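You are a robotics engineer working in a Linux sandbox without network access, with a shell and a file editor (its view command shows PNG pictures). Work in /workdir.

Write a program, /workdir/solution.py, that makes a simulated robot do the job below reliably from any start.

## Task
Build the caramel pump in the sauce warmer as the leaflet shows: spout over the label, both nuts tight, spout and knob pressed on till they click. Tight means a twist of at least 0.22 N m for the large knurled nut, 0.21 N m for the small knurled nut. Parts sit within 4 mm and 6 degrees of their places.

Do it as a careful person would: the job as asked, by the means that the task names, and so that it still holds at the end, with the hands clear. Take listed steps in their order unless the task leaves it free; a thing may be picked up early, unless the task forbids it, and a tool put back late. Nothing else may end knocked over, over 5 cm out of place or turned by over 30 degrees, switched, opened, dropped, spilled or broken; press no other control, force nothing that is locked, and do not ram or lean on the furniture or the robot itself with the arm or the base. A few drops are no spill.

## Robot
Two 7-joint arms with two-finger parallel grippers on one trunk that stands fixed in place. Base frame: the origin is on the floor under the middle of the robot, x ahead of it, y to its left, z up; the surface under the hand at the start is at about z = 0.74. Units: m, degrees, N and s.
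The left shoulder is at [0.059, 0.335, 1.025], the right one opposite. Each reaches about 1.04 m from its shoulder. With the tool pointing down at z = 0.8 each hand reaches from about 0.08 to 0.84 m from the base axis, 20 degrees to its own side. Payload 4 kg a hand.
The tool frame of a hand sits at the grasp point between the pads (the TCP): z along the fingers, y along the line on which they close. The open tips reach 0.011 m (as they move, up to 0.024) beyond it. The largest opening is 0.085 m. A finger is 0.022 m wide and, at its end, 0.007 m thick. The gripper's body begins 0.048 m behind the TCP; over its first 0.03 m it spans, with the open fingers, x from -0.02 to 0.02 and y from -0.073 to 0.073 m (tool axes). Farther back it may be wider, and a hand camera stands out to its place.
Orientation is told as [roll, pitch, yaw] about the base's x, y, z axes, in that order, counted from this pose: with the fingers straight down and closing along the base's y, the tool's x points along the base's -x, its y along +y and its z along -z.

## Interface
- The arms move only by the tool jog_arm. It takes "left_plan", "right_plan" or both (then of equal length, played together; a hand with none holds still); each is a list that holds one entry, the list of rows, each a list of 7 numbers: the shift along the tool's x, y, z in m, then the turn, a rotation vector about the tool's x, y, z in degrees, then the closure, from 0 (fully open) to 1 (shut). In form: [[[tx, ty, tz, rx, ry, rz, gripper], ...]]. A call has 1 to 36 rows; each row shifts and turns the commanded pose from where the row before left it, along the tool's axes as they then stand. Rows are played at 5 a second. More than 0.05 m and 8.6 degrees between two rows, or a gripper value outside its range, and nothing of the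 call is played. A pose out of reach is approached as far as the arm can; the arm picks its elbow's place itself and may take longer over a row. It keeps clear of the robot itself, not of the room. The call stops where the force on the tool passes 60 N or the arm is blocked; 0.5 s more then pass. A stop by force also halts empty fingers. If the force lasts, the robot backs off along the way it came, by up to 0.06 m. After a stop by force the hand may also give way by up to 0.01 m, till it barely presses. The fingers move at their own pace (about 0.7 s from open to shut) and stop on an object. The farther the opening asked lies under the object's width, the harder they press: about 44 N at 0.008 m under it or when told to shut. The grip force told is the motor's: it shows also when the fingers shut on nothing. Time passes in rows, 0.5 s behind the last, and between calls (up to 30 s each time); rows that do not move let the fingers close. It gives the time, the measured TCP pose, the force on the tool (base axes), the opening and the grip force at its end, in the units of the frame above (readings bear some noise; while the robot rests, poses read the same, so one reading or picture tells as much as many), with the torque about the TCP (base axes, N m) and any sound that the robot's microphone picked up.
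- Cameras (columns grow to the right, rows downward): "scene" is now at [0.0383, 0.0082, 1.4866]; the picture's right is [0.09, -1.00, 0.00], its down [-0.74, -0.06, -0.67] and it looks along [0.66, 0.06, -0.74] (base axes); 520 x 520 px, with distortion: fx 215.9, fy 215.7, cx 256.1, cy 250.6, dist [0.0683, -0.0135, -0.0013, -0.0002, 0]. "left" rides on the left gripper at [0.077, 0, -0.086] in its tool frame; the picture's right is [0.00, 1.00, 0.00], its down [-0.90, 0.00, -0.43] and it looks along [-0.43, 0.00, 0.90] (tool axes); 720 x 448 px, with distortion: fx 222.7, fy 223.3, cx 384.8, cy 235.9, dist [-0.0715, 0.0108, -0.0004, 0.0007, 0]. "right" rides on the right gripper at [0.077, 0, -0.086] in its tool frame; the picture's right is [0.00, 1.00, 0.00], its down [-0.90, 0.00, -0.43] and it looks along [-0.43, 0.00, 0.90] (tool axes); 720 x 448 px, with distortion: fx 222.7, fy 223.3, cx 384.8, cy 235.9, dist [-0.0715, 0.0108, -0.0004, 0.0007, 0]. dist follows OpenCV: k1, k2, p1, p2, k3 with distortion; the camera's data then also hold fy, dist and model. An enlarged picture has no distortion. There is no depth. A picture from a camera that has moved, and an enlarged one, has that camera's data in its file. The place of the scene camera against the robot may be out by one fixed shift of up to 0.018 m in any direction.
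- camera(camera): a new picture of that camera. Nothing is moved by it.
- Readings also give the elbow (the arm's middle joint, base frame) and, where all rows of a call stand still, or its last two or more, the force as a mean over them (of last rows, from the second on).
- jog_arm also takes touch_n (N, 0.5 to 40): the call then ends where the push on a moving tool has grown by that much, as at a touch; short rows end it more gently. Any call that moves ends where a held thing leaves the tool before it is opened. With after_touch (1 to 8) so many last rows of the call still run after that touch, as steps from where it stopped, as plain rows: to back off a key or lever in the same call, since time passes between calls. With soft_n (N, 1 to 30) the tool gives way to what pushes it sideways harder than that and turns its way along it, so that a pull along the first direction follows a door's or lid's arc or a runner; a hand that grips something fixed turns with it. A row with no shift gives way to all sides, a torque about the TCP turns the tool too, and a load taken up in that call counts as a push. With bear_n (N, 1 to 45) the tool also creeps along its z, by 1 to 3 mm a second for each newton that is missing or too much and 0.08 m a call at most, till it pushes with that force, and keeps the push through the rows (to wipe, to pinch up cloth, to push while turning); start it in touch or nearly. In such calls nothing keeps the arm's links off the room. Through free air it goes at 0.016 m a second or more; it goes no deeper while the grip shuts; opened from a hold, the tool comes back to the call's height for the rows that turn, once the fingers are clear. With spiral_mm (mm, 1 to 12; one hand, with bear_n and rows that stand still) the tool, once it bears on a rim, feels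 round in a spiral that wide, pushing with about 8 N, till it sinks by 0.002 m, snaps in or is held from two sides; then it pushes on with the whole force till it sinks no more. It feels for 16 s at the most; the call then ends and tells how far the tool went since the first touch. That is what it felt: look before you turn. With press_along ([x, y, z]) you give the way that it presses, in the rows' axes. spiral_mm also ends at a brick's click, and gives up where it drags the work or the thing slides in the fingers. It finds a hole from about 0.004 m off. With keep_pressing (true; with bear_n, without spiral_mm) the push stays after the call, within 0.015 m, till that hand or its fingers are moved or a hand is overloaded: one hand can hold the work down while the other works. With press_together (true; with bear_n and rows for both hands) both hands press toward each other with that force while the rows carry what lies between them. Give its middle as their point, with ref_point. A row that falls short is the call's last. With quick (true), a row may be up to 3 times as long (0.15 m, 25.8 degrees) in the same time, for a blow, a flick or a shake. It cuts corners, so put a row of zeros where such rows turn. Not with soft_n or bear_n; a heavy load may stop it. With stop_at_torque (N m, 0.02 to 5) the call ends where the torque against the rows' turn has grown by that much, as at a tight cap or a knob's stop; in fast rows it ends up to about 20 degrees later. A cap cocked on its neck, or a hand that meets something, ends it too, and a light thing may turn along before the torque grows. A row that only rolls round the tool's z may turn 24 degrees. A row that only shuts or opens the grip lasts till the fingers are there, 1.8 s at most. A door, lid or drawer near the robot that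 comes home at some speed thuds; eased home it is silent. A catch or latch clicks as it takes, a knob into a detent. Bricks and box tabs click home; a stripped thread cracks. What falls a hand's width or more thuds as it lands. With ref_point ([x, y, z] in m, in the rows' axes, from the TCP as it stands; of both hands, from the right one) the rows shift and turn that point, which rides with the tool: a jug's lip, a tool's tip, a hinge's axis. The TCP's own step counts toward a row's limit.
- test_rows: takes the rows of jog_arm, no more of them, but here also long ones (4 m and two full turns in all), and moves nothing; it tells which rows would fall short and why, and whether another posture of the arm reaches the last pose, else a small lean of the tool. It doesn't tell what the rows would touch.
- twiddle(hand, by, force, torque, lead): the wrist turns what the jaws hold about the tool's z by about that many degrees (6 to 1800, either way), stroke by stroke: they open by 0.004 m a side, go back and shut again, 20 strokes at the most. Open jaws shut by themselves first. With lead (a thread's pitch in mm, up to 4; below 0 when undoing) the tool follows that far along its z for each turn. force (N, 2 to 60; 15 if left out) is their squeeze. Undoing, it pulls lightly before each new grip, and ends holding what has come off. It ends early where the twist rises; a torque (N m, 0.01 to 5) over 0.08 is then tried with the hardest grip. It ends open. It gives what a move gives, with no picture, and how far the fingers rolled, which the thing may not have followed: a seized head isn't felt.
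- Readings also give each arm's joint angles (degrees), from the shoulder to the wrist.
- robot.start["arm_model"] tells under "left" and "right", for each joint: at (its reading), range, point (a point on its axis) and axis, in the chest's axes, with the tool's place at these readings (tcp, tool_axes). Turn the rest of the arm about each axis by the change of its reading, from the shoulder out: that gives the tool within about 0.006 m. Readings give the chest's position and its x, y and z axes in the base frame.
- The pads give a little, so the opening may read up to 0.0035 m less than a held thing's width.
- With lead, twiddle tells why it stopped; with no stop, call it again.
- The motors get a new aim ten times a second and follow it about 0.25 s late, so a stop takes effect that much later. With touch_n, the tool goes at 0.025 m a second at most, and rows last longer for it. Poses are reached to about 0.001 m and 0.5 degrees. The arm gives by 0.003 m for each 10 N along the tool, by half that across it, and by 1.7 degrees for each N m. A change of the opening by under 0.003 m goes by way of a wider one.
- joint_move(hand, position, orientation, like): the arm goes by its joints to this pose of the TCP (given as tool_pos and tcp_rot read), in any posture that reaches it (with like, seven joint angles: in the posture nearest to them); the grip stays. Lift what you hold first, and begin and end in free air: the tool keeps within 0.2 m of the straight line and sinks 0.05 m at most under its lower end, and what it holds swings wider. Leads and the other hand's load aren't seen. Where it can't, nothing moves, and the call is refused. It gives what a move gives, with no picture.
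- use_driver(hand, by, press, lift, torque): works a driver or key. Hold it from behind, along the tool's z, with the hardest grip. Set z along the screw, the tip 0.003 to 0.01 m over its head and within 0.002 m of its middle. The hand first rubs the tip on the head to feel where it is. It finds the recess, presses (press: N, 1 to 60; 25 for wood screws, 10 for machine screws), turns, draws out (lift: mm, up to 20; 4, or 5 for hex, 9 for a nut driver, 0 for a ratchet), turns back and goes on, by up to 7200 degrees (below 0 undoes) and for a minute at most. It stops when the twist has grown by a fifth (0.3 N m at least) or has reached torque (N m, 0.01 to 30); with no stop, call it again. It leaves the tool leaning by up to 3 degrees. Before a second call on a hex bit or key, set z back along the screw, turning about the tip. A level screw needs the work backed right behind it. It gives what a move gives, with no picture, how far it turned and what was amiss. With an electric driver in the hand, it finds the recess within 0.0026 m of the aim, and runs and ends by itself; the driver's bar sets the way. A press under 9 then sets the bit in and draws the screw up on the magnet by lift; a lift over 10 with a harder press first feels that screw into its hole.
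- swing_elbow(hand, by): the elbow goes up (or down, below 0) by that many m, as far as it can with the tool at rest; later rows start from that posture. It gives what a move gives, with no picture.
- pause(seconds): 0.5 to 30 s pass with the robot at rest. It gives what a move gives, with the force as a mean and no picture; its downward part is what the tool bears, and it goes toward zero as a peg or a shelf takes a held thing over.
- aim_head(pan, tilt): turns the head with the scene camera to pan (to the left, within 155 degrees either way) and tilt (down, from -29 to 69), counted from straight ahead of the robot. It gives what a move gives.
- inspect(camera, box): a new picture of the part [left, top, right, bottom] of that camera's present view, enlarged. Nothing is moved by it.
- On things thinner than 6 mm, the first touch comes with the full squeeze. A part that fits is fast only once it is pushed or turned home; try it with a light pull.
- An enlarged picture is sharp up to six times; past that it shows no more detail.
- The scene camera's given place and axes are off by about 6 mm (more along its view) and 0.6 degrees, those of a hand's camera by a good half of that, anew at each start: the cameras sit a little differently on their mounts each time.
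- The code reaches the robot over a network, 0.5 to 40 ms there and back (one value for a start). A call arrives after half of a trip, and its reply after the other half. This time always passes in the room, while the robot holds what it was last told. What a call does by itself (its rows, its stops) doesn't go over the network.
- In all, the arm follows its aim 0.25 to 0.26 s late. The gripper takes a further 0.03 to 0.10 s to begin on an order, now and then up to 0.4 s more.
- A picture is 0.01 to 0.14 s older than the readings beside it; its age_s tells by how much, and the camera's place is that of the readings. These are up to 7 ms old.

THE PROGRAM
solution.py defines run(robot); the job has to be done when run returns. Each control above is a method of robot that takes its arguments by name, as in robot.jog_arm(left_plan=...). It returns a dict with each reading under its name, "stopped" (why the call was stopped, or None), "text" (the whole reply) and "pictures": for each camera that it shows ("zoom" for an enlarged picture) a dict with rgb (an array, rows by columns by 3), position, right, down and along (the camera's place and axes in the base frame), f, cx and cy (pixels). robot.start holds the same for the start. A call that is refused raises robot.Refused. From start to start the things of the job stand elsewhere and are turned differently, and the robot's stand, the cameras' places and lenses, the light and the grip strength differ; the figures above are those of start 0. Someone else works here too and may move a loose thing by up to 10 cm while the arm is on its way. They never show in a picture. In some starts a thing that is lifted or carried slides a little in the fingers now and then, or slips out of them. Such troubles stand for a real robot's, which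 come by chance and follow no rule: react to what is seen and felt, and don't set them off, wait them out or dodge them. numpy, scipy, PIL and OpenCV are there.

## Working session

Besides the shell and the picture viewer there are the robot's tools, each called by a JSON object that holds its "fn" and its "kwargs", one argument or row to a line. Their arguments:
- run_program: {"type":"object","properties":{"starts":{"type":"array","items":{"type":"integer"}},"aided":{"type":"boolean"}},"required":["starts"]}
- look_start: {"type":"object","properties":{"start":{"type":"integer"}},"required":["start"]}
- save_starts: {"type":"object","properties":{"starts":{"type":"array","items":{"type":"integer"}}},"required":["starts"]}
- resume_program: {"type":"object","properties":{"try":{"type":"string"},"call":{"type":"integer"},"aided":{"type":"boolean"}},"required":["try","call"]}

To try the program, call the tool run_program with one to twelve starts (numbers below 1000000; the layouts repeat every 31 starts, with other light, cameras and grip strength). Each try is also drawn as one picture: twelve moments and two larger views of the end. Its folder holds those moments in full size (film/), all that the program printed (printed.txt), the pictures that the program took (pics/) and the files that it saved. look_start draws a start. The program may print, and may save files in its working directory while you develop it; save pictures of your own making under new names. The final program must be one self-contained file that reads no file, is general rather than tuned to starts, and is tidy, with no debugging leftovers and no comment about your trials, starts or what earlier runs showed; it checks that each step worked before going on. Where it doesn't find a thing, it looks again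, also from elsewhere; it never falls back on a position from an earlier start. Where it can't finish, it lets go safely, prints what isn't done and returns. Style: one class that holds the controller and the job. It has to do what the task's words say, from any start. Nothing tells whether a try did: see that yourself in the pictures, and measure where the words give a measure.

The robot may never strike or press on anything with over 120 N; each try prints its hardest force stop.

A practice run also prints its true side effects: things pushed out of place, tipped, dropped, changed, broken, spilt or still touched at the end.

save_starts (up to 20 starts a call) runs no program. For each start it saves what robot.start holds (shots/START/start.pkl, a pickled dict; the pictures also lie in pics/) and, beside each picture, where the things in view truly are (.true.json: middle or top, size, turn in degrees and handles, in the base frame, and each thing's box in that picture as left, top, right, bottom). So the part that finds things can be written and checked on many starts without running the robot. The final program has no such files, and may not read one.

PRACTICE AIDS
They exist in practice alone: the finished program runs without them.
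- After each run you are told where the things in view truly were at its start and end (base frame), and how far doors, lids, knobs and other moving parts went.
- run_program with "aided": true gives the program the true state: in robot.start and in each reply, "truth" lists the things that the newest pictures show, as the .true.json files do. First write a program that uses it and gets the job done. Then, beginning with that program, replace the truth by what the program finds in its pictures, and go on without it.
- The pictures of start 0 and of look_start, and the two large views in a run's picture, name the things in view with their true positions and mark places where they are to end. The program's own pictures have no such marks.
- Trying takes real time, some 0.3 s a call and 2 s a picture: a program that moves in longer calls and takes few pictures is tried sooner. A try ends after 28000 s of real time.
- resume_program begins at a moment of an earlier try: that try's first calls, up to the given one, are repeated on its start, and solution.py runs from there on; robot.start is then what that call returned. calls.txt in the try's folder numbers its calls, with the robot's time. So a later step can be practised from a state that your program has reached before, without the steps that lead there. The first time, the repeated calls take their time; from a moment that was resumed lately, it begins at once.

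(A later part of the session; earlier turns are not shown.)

```bash
cd /workdir && wc -l src/*.py && cat src/00_head.py src/10_models.py
```

```text
  212 src/00_head.py
  266 src/10_models.py
  207 src/20_motion.py
  306 src/30_seeing.py
  196 src/40_finding.py
  115 src/50_planning.py
  159 src/60_handling.py
  120 src/70_job.py
 1581 total
"""Builds the caramel pump in the sauce warmer, in the order of the leaflet.

Every thing has a small model made of boxes and cylinders.  The hand cameras find a thing by
matching its model's edges and colours; a planner then picks a hand and a grasp that suit both
the place where it lies and its seat, by way of the table where it has to be stood up or passed
to the other hand.  Lengths are in metres (the model tables in millimetres), angles in degrees,
and poses are 4 x 4 matrices in the base frame.
"""
from itertools import product
from types import SimpleNamespace

import cv2
import numpy as np
from scipy.ndimage import distance_transform_edt, gaussian_filter1d
from scipy.spatial import ConvexHull
from scipy.spatial.transform import Rotation

MM = 0.001
TABLE = 0.74
X, Y, Z = np.eye(3)
HANDS = ('left', 'right')
SIDE = {'left': 1, 'right': -1}
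SHOULDER = np.array([0.06, 0.33, 1.025])
UPPER_ARM, FOREARM, WRIST_TO_TCP = 0.4208, 0.3143, 0.3095
JOINT_LIMITS = np.array([[-100, -30, -1, 9, -130, 15, -150], [75, 115, 1, 135, 130, 112, 150]])
FULL_OPENING = 0.085
FINGERS_DOWN = np.diag([-1.0, 1.0, -1.0])
MAP_CORNER, MAP_CELLS = np.array([0.1, -0.9]), (1100, 1700)
WORK_AREA = np.array([[0.27, -0.76], [1.03, 0.62]])
SUPPORTS = ('warmer', 'drying board', 'cover', 'well', 'first collar', 'second collar')
PIXELS_PER_METRE = 1500
SURE, LIKELY, FAINT = 0.55, 0.38, 0.15
RELAY_COST = 5


# ---------------------------------------------------------------------------------- geometry

def turn(vector):
    """Rotation matrix (or matrices) of a rotation vector in degrees."""
    return Rotation.from_rotvec(np.radians(vector)).as_matrix()


def angles(matrix):
    """Rotation vector in degrees of a rotation matrix."""
    return np.degrees(Rotation.from_matrix(matrix).as_rotvec())


def frame(origin=(0, 0, 0), rotation=np.eye(3)):
    origin, rotation = np.asarray(origin, float), np.asarray(rotation)
    pose = np.zeros(np.broadcast_shapes(origin.shape[:-1], rotation.shape[:-2]) + (4, 4))
    pose[..., :3, :3], pose[..., :3, 3], pose[..., 3, 3] = rotation, origin, 1
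    return pose


def place(pose, points):
    """Points given in the pose's frame, in the frame around it."""
    return points @ np.swapaxes(pose[..., :3, :3], -1, -2) + pose[..., None, :3, 3]


def shifted(pose, shift):
    return frame(pose[..., :3, 3] + shift, pose[..., :3, :3])


def backed(pose, distance):
    """A tool pose drawn back along its fingers."""
    return shifted(pose, -np.asarray(distance)[..., None] * pose[..., :3, 2])


def norm(vectors):
    return np.sqrt(dot(vectors, vectors))


def unit(vectors):
    return vectors / np.maximum(norm(vectors), 1e-12)[..., None]


def dot(a, b):
    return np.einsum('...i,...i', a, b)


def between(a, b):
    return np.degrees(np.arccos(np.clip(dot(unit(a), unit(b)), -1, 1)))


def swing(a, b):
    """Rotation vector of the shortest turn from direction a to direction b."""
    return unit(np.cross(a, b)) * between(a, b)[..., None]


def wrap(degrees):
    return (degrees + 180) % 360 - 180


def grid(*axes):
    return np.stack(np.meshgrid(*axes, indexing='ij'), -1).reshape(-1, len(axes))


def spread(low, high, step):
    return np.linspace(low, high, int(np.ceil(abs(high - low) / step - 1e-6)) + 1)


# ------------------------------------------------------------------------------------- solids

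def box(x, y, z, colour=None):
    """A solid box from its three ranges in mm."""
    limits = np.sort([x, y, z]) * MM
    return SimpleNamespace(shape='box', pose=frame(limits.mean(1)), colour=colour,
                           half=np.diff(limits)[:, 0] / 2)


def rod(start, end, radius, colour=None):
    """A solid cylinder between two points in mm."""
    start, end = np.array(start) * MM, np.array(end) * MM
    return SimpleNamespace(shape='rod', pose=frame((start + end) / 2, turn(swing(Z, end - start))),
                           half=np.array([radius * MM, radius * MM, norm(end - start) / 2]),
                           colour=colour)


def post(radius, low, high, colour=None, x=0):
    return rod((x, 0, low), (x, 0, high), radius, colour)


def sphere(radius, colour):
    return SimpleNamespace(shape='ball', pose=frame(radius * MM * Z), colour=colour,
                           half=np.full(3, radius * MM))


def tub(outer, inner, floor, height, colour):
    """The four walls and the floor of an open box, from its half sizes in mm."""
    (a, b), (c, d) = outer, inner
    return ([box((-c, c), (-d, d), (0, floor), colour)]
            + [box((s * c, s * a), (-b, b), (0, height), colour) for s in (-1, 1)]
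            + [box((-a, a), (s * d, s * b), (0, height), colour) for s in (-1, 1)])


def moved(solids, pose):
    return [SimpleNamespace(**{**vars(solid), 'pose': pose @ solid.pose}) for solid in solids]


def surface(solid, step):
    """Points on a solid's surface, about a step apart."""
    a, b, c = solid.half
    if solid.shape == 'box':
        points = grid(spread(-a, a, step), spread(-b, b, step), spread(-c, c, step))
        points = points[(np.abs(points) > solid.half - 1e-9).any(1)]
    else:
        rings = [(a, z) for z in spread(-c, c, step)]
        rings += [(r, z) for r in spread(0, a, step)[:-1] for z in (-c, c)]
        if solid.shape == 'ball':
            rings = [(a * np.sin(t), a * np.cos(t)) for t in spread(0, np.pi, 0.8)]
        points = np.array([(r * np.cos(t), r * np.sin(t), z) for r, z in rings
                           for t in spread(0, 2 * np.pi, min(0.53, step / max(r, 1e-6)))[1:]])
    return place(solid.pose, points)


def distance_to(solids, points):
    """How far each point is from the nearest solid; zero inside."""
    nearest = np.full(points.shape[:-1], np.inf)
    for solid in solids:
        local = np.abs((points - solid.pose[:3, 3]) @ solid.pose[:3, :3])
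        if solid.shape == 'box':
            apart = norm(np.maximum(local - solid.half, 0))
        elif solid.shape == 'rod':
            apart = np.hypot(np.maximum(norm(local[..., :2]) - solid.half[0], 0),
                             np.maximum(local[..., 2] - solid.half[2], 0))
        else:
            apart = np.maximum(norm(local) - solid.half[0], 0)
        nearest = np.minimum(nearest, apart)
    return nearest


def first_hit(solids, eyes, points, shrink=0.0):
    """Which solid each ray from an eye through a point meets first (-1 for none), and where:
    0 at the eye, 1 at the point."""
    which, where = np.full(points.shape[:-1], -1), np.full(points.shape[:-1], np.inf)
    for index, solid in enumerate(solids):
        half = solid.half - shrink
        if half.min() <= 0:
            continue
        start = (eyes - solid.pose[:3, 3]) @ solid.pose[:3, :3] / half
        ray = (points - eyes) @ solid.pose[:3, :3] / half + 1e-12
        curved = {'box': 0, 'rod': 2, 'ball': 3}[solid.shape]
        enter, leave = 0.0, np.inf
        for axis in range(curved, 3):
            middle, reach = -start[..., axis] / ray[..., axis], np.abs(1 / ray[..., axis])
            enter, leave = np.maximum(enter, middle - reach), np.minimum(leave, middle + reach)
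        if curved:
            start, ray = start[..., :curved], ray[..., :curved]
            middle = -dot(start, ray) / dot(ray, ray)
            reach = np.sqrt(np.maximum(middle ** 2 - (dot(start, start) - 1) / dot(ray, ray), 0))
            enter, leave = np.maximum(enter, middle - reach), np.minimum(leave, middle + reach)
        hit = (enter < leave) & (enter < where)
        which, where = np.where(hit, index, which), np.where(hit, enter, where)
    return which, where


def fingertip(opening):
    """How far the fingertips reach beyond the TCP at this opening."""
    return -0.0325 + np.sqrt(0.0571 ** 2 - (opening / 2 - 0.0055) ** 2)


def finger_solids(opening):
    half, tip = opening / 2 / MM, fingertip(opening) / MM
    return [box((-x, x), (s * (half + inner), s * (half + outer)), (tip - back, tip - front))
            for s in (-1, 1) for x, inner, outer, front, back in
            ((11, 0, 7.5, 0, 38), (8, 7, 14, 8, 38), (14, 0, 22, 37, 46), (14, 0, 32, 44, 56), (18, 0, 40, 56, 70))]


HAND_SOLIDS = [box((-20, 20), (-66, 66), (-95, -50)), post(44, -150, -70), post(47, -350, -150),
               box((40, 97), (-18, 18), (-125, -78)), box((20, 80), (-46, 46), (-185, -130)),
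               box((-55, -30), (-22, 22), (-120, -80))]
CAMERA_MOUNT = frame((0.077, 0, -0.086), turn(-25.5 * Y) @ turn(90 * Z))


# ------------------------------------------------------------------------------------- models
# An edge is a row of points, each with its direction and, for the flank of a round thing, the
# radius by which the outline stands off.

def line(start, end, radius=0):
    start, end = np.array(start, float), np.array(end, float)
    count = int(np.clip(norm(end - start) / 2.5, 2, 20))
    points = start + (np.arange(count)[:, None] + 0.5) / count * (end - start)
    return np.c_[points * MM, np.tile([*unit(end - start), radius * MM], (count, 1))]


def flanks(start, end, radius):
    return np.vstack([line(start, end, radius), line(end, start, radius)])


def ring(radius, z, x=0, y=0):
    around = spread(0, 2 * np.pi, max(0.16, 2 / radius))[1:]
    out = np.c_[np.cos(around), np.sin(around), 0 * around]
    return np.c_[(radius * out + [x, y, z]) * MM, np.cross(Z, out), 0 * around]


def drum(radius, low, high, x=0):
    return np.vstack([ring(radius, low, x), ring(radius, high, x),
                      flanks((x, 0, low), (x, 0, high), radius)])


def border(a, b, z, corner=2):
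    """The four sides of a level rectangle, without its corners."""
    return np.vstack([line((s * a, s * (corner - b), z), (s * a, s * (b - corner), z)) for s in (1, -1)]
                     + [line((s * (a - corner), s * b, z), (s * (corner - a), s * b, z)) for s in (1, -1)])


def globe(radius, z):
    edge = ring(radius, z)
    edge[:, :2], edge[:, 6] = 0, radius * MM
    return edge


def site(centre, width, depths, closing=Y, offsets=(0,), cost=0, pinch=False):
    """A place for the pads, in mm: how far the fingertips may pass it (best first), the line
    along which they close, and how far off their middle it may lie. A pinch is a light hold with
    the very tips, only good for getting a thing out of a corner."""
    return SimpleNamespace(centre=np.array(centre) * MM, width=width * MM, depths=depths,
                           closing=closing, offsets=offsets, cost=cost, pinch=pinch,
                           opening=(width + (4 if pinch else 8)) * MM)


def model(name, solids, edges, anchor, rests=((0, 0, 0),), symmetry=1, two_ended=False, sites=()):
    """A thing: its solids and edges, a point with a telling colour (and another when it lies), the
    turns in which it can rest, how many turns about z leave it the same, and where to take it."""
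    points = np.vstack([surface(solid, max(0.005, solid.half.max() / 10)) for solid in solids])
    size, centre = np.ptp(points, axis=0).max(), (points.min(0) + points.max(0)) / 2
    chance = np.random.default_rng(0)
    inner = [place(solid.pose, solid.half * chance.uniform(-0.55, 0.55, (90 // len(solids), 3)))
             for solid in solids]
    outer = points[chance.integers(len(points), size=120)]
    outer = outer + unit(chance.normal(size=outer.shape)) * (0.004 + size / 25)
    rests = [frame([*-(rotation @ anchor[0])[:2] * MM, -(points @ rotation[2]).min()], rotation)
             for rotation in turn(rests)]
    turns = frame(rotation=turn(np.arange(symmetry)[:, None] * 360 / symmetry * Z))
    if two_ended:
        turns = np.vstack([turns, turns @ frame(2 * centre, turn(180 * Y))])
    return SimpleNamespace(
        name=name, solids=solids, edges=np.vstack(edges), groups=edges, points=points, size=size, centre=centre,
        hulls=[surface(solid, 1) for solid in solids], probes=np.vstack([*inner, outer]),
        anchor=np.array(anchor[0]) * MM, anchor_colours=anchor[1:], rests=rests, symmetry=symmetry,
        turns=turns, sites=sites, sketches=None, choices=None, pose=None, last_seen=None, leads=[],
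        enough=LIKELY, dropped=False, may_lie=name in ('spout', 'plunger', 'spring'))


ROUND = 24
ANY_WAY_UP = ((0, 0, 0), (0, 90, 0), (0, 180, 0))
ASIDE = (0, -5, 5)


def nut(name, radius, bore, thread):
    return model(name, [post(radius, 0, 18, 'steel'), post(bore, 17, 18.1), post(thread, -0.1, 1)],
                 [ring(radius - 1, 18), ring(bore, 18), ring(radius - 1, 0), ring(thread, 0),
                  flanks((0, 0, 1), (0, 0, 17), radius)],
                 ((0, 0, 9), 'steel'), ANY_WAY_UP, ROUND,
                 sites=[site((0, 0, 9), 2 * radius - 1, (7, 5, 3, 1), offsets=ASIDE)])


def ball(name, radius):
    return model(name, [sphere(radius, 'shiny')], [globe(0.95 * radius, radius)],
                 ((0, 0, radius), 'shiny'), symmetry=ROUND,
                 sites=[site((0, 0, radius), 2 * radius, (radius - 2, 3.5, 2.5), offsets=ASIDE)]
                 + [site((0, 0, radius), 2 * radius, (2.5, 1, -0.5), turn(slope * X) @ Y, ASIDE, 3, True)
                    for slope in (0, 10, 19, 28)])


def collar(name):
    return model(name, [post(12, 0, 12, 'yellow'), post(6.75, -0.1, 12.1)],
                 [drum(12, 0, 12), ring(6.75, 0), ring(6.75, 12)],
                 ((0, 0, 6), 'yellow'), ANY_WAY_UP[:2], ROUND, True,
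                 [site((0, 0, 6), 24, (4, 2.5, 1), offsets=ASIDE)])


def leaflet():
    lean = frame((-0.0955, 0, 0), turn(28 * Y))
    sheet = [box((0, 3), (-210, 210), (z, z + 30), 'other') for z in range(0, 300, 30)]
    rim = np.vstack([line((0, -210, z), (0, 210, z)) for z in (0, 300)]
                    + [line((0, y, 0), (0, y, 300)) for y in (-210, 210)])
    return model('leaflet', moved(sheet, lean)
                 + [box((-96, 96), (-210, 210), (0, 3), 'other'), box((40, 80), (-150, 150), (3, 230))],
                 [np.c_[place(lean, rim[:, :3]), rim[:, 3:6] @ lean[:3, :3].T, rim[:, 6]],
                  border(96, 210, 2.4)], ((0, 0, 0), 'other'))


def catalogue():
    """All things on the table, the ones that are easiest to tell first."""
    cups = ((-110, 7.5, 4.9, 22), (-60, 6, 3.3, 22), (-5, 8, 8, 26), (50, 16.5, 13, 19), (110, 10, 6.9, 26))
    bends = ((0, 0, 23), (0, 0, 57.5), (-75, 0, 57.5), (-86, 0, 39))
    return [
        leaflet(),
        model('warmer',
              tub((100, 65), (66.5, 29.5), 12, 80, 'steel')
              + [box((-11, 11), (s * 65, s * 87), (0, 8), 'steel') for s in (-1, 1)]
              + [rod((0, y, 8), (0, y, 10.5), 4.5) for y in (-77, 77)],
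              [border(99.4, 62.9, 80, 12), border(68, 31, 80, 6), *(ring(4.3, 10.5, 0, y) for y in (-77, 77))],
              ((83, 0, 80), 'steel')),
        model('drying board',
              [box((-135, 135), (-35, 35), (0, 8), 'white')]
              + [post(radius, 8, top, x=x) for x, radius, _, top in cups],
              [border(135.5, 35.5, 6.5)] + [ring(r, top, x) for x, *radii, top in cups for r in set(radii)],
              ((-32, 0, 8), 'white')),
        model('well', tub((65, 28), (62.8, 25.8), 4, 94, 'cream'),
              [border(65, 28, 94, 6), border(62.8, 25.8, 94, 6), border(65, 28, 0, 6)]
              + [line((x, y, 4), (x, y, 90)) for x in (-64, 64) for y in (-27, 27)],
              ((0, 0, 47), 'cream'), ((0, 0, 0), (90, 0, 0), (0, 90, 0), (180, 0, 0)), 2,
              sites=[site((0, 0, 84), 56, (12, 8, 3)), site((0, 0, 12), 56, (8,), cost=1),
                     *(site((45, 0, z), 56, (10,), cost=3) for z in (15, 47, 80)),
                     site((63.9, 0, 86), 2.2, (10, 5), X, cost=6)]),
        model('cover',
              [box((-65, 65), (-28, 28), (0, 10), 'black'), post(17.4, -0.1, 10.1, x=28),
               post(11.5, -0.1, 10.1, x=-36)],
              [border(65, 28, 10), border(65, 28, 0), ring(17.4, 10, 28), ring(11.5, 10, -36)],
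              ((-7, 0, 5), 'black'),
              sites=[site((x, 0, 5), 56, (3.5, 2, 0), cost=cost) for x, cost in ((-8, 0), (-14, 1), (4, 1))]),
        model('body',
              [box((-61, 61), (-24, 24), (0, 10), 'steel'),
               post(15.5, 10, 113, 'mirror', 28), post(20, 87, 91, x=28), post(17, 91, 110, x=28),
               post(9.7, 10, 113, 'mirror', -36), post(14.5, 87, 91, x=-36), post(11, 91, 110, x=-36)],
              [border(61, 24, 10, 7), border(61, 24, 0, 7), ring(15.5, 113, 28), ring(13.7, 113, 28),
               ring(9.7, 113, -36), ring(8.3, 113, -36), flanks((28, 0, 12), (28, 0, 86), 15.5),
               flanks((-36, 0, 12), (-36, 0, 86), 9.7)],
              ((-6, 0, 5), 'steel'), ((0, 0, 0), (93, 0, 0), (-93, 0, 0)),
              sites=[site((28, 0, 104), 33.5, (8, 5, 2), X), site((28, 0, 55), 31, (10, 5), X, cost=2)]),
        model('knob', [post(19, 0, 24, 'brown'), post(5, -0.1, 1)],
              [ring(19, 19), ring(18.7, 1), ring(5, 0), ring(4.5, 0), flanks((0, 0, 2), (0, 0, 19), 18.8)],
              ((0, 0, 12), 'brown'), ANY_WAY_UP, ROUND,
              sites=[site((0, 0, 12), 37.5, (9, 6, 3), offsets=ASIDE)]),
        collar('first collar'),
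        collar('second collar'),
        model('spout',
              [post(7, 0, 20, 'steel'), post(7.3, 4.5, 7.5, 'red'), post(10.5, 20, 23)]
              + [rod(a, b, 6.4, 'steel') for a, b in zip(bends, bends[1:])],
              [ring(7.2, 4.5), ring(7.2, 7.5), ring(10.5, 20), ring(10.5, 23), ring(5, 0),
               flanks((0, 0, 8), (0, 0, 19), 7), flanks((0, 0, 25), (0, 0, 48), 5.8),
               flanks((-10, 0, 57.5), (-68, 0, 57.5), 5.8), flanks((-78, 0, 52.5), bends[3], 5.8)],
              ((0, 0, 6), 'red'), ((97, 0, 0), (-97, 0, 0)),
              sites=[site((x, 0, 57.5), 12.8, (5, 4, 3), turn(slope * X) @ Z, ASIDE, cost)
                     for x, cost in ((-26, 0), (-38, 2), (-52, 5)) for slope in (-7, 0, 7)]
              + [site((0, 0, 40), 12.8, (5, 3), turn(slope * Z) @ X, ASIDE, 8) for slope in (-12, 0, 12)]),
        model('plunger',
              [post(12.5, 0, 12, 'white'), post(12.7, 4, 8, 'red'), post(5, 12, 76, 'mirror'),
               post(3.8, 76, 88, 'mirror')],
              [drum(12.5, 0, 12), ring(12.6, 4), ring(12.6, 8), ring(3.8, 88),
               flanks((0, 0, 14), (0, 0, 75), 5), flanks((0, 0, 77), (0, 0, 87), 3.8)],
              ((0, 0, 6), 'steel', 'red'), ((0, 0, 0), (0, 96.5, 0)), ROUND,
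              sites=[site((0, 0, 66), 10, (12, 6, 3.5, 2), offsets=ASIDE),
                     site((0, 0, 46), 10, (6, 4, 2), offsets=ASIDE, cost=1),
                     site((0, 0, 6), 25, (4, 1), offsets=ASIDE, cost=2)]),
        nut('large nut', 22, 6.25, 17),
        nut('small nut', 15.5, 8.15, 11),
        model('spring', [post(12, 0, 55, 'shiny'), post(8, -0.1, 55.1)],
              [drum(11.7, 0.5, 54.5), ring(9.7, 0.5), ring(9.7, 54.5)],
              ((0, 0, 27.5), 'shiny'), ANY_WAY_UP[:2], ROUND, True,
              [site((0, 0, 44), 24, (9, 5, 2), offsets=ASIDE)]),
        ball('large ball', 9),
        ball('small ball', 6.5),
    ]


def step(part, base, offset, entry, release, seat, pressed=False):
    return SimpleNamespace(part=part, base=base, offset=offset * MM, entry=TABLE + entry * MM,
                           release=TABLE + release * MM, seat=TABLE + seat * MM, pressed=pressed)


# The leaflet: each part, what it goes on and how far along that, and the heights of its foot
# over the table where it enters, where it is let go and where it ends.
STEPS = [step('well', 'warmer', 0, 80, 12, 12), step('body', 'well', 0, 106, 16, 16),
         step('small ball', 'body', -36, 129, 129, 25), step('large ball', 'body', 28, 129, 129, 26),
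         step('spring', 'body', 28, 129, 101, 46), step('plunger', 'body', 28, 129, 101, 101),
         step('cover', 'body', 0, 129, 120, 107),
         step('small nut', 'body', -36, 129, 124, 124), step('large nut', 'body', 28, 129, 124, 124),
         step('spout', 'small nut', 0, 135, 115, 115, pressed=True),
         step('first collar', 'plunger', 0, 189, 172, 135),
         step('second collar', 'plunger', 0, 189, 172, 147),
         step('knob', 'plunger', 0, 189, 178, 178, pressed=True)]
OVER_THE_ROD = ('cover', 'large nut')
NUT_TIGHT, NUT_TORQUE, NUT_PITCH = TABLE + 117 * MM, 0.3, 2.4
TILTS = np.r_[-165:-60:15, -60:60:10, 60:181:15]


def grasps(thing):
    """All tool poses in a thing's frame that take it by a site without touching it elsewhere,
    with the site, the cost and the length of the straight approach of each."""
    found = []
    for spot in thing.sites:
        ahead = unit(np.cross(spot.closing, X if abs(spot.closing[0]) < 0.5 else Y))
        sides = (1,) if thing.symmetry == ROUND else (1, -1)
        side, tilt, rank, offset = grid(sides, TILTS, range(len(spot.depths)), spot.offsets).T
        closing = side[:, None] * spot.closing
        along = turn(tilt[:, None] * spot.closing) @ ahead
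        axes = np.stack([np.cross(closing, along), closing, along], -1)
        short = fingertip(spot.width) - np.array(spot.depths)[rank] * MM
        poses = frame(spot.centre - along * short[:, None] + axes[..., 0] * offset[:, None] * MM, axes)
        points = place(np.linalg.inv(poses), thing.points)
        hand = finger_solids(spot.opening) + HAND_SOLIDS
        clear = distance_to(hand, points).min(1) > 2.5 * MM
        clear &= distance_to(finger_solids(spot.width + 2 * MM), points).min(1) > 0
        nearest = np.where(norm(points[..., :2]) < 0.035, points[..., 2], 1).min(1)
        approach = np.clip(fingertip(spot.width) - nearest + 0.012, 0.03, 0.07)
        cost = spot.cost + 0.5 * rank + 0.1 * np.abs(offset)
        found += [SimpleNamespace(pose=poses[i], site=spot, cost=cost[i], approach=approach[i])
                  for i in np.flatnonzero(clear)]
    return found


# Colours as logarithms of red over green, blue over green and brightness, once the table is
# brought to its usual blue: the middle and the spread of each.
COLOURS = {'table': ((-0.26, 0.28, 0), (0.19, 0.19, 9)), 'steel': ((0, 0, 0), (0.17, 0.17, 9)),
           'white': ((0, 0, 0.7), (0.14, 0.14, 0.55)), 'black': ((0, 0, -0.8), (0.18, 0.18, 0.7)),
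           'cream': ((0.08, -0.22, 0), (0.12, 0.15, 9)), 'yellow': ((0.2, -1.05, 0), (0.25, 0.6, 9)),
           'brown': ((0.47, -0.35, 0), (0.25, 0.35, 9)), 'red': ((0.8, -0.35, 0), (0.5, 0.5, 9)),
           'mirror': ((-0.08, 0.08, 0), (0.25, 0.25, 9))}
CHANNELS = [*COLOURS, 'other', 'shiny']
EDGE, DIRECTIONS = len(CHANNELS), 8
SIGHT_LINES = unit(np.array([p for p in grid(*[range(-3, 4)] * 3) if np.abs(p).max() == 3], float))


def outline(thing, eyes):
    """A thing's edge points as seen from each eye in its own frame, and which of them show."""
    centres, tangents, radii = np.split(thing.edges, [3, 6], axis=1)
    points = centres + radii * unit(np.cross(tangents, eyes[:, None] - centres))
    return points, first_hit(thing.solids, eyes[:, None], points, 0.7 * MM)[1] > 1


def templates(thing, eyes):
    """What each eye in a thing's frame should see: points, the direction of the edge at each
    (if it is one), and the channel that should answer there, with the hidden ones (-1) last."""
    points, shown = outline(thing, eyes)
    tangents = np.broadcast_to(thing.edges[:, 3:6], points.shape)
    shown &= norm(np.cross(tangents, unit(points - eyes[:, None]))) > 0.25
    probes = np.broadcast_to(thing.probes, (len(eyes), *thing.probes.shape))
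    colours = np.array([CHANNELS.index(s.colour) if s.colour else -1 for s in thing.solids] + [0])
    met = colours[first_hit(thing.solids, eyes[:, None], probes)[0]]
    met[(first_hit(thing.solids, eyes[:, None], probes, -2 * MM)[0] >= 0) & (met == 0)] = -1
    channels = np.hstack([np.where(shown, EDGE, -1), met])
    order = np.argsort((channels < 0) + np.arange(channels.shape[1]) * 0.618 % 1)
    rows = np.arange(len(eyes))[:, None]
    return (np.float32(np.hstack([points, probes]))[rows, order],
            np.float32(np.hstack([tangents, 0 * probes]))[rows, order], channels[rows, order])
```

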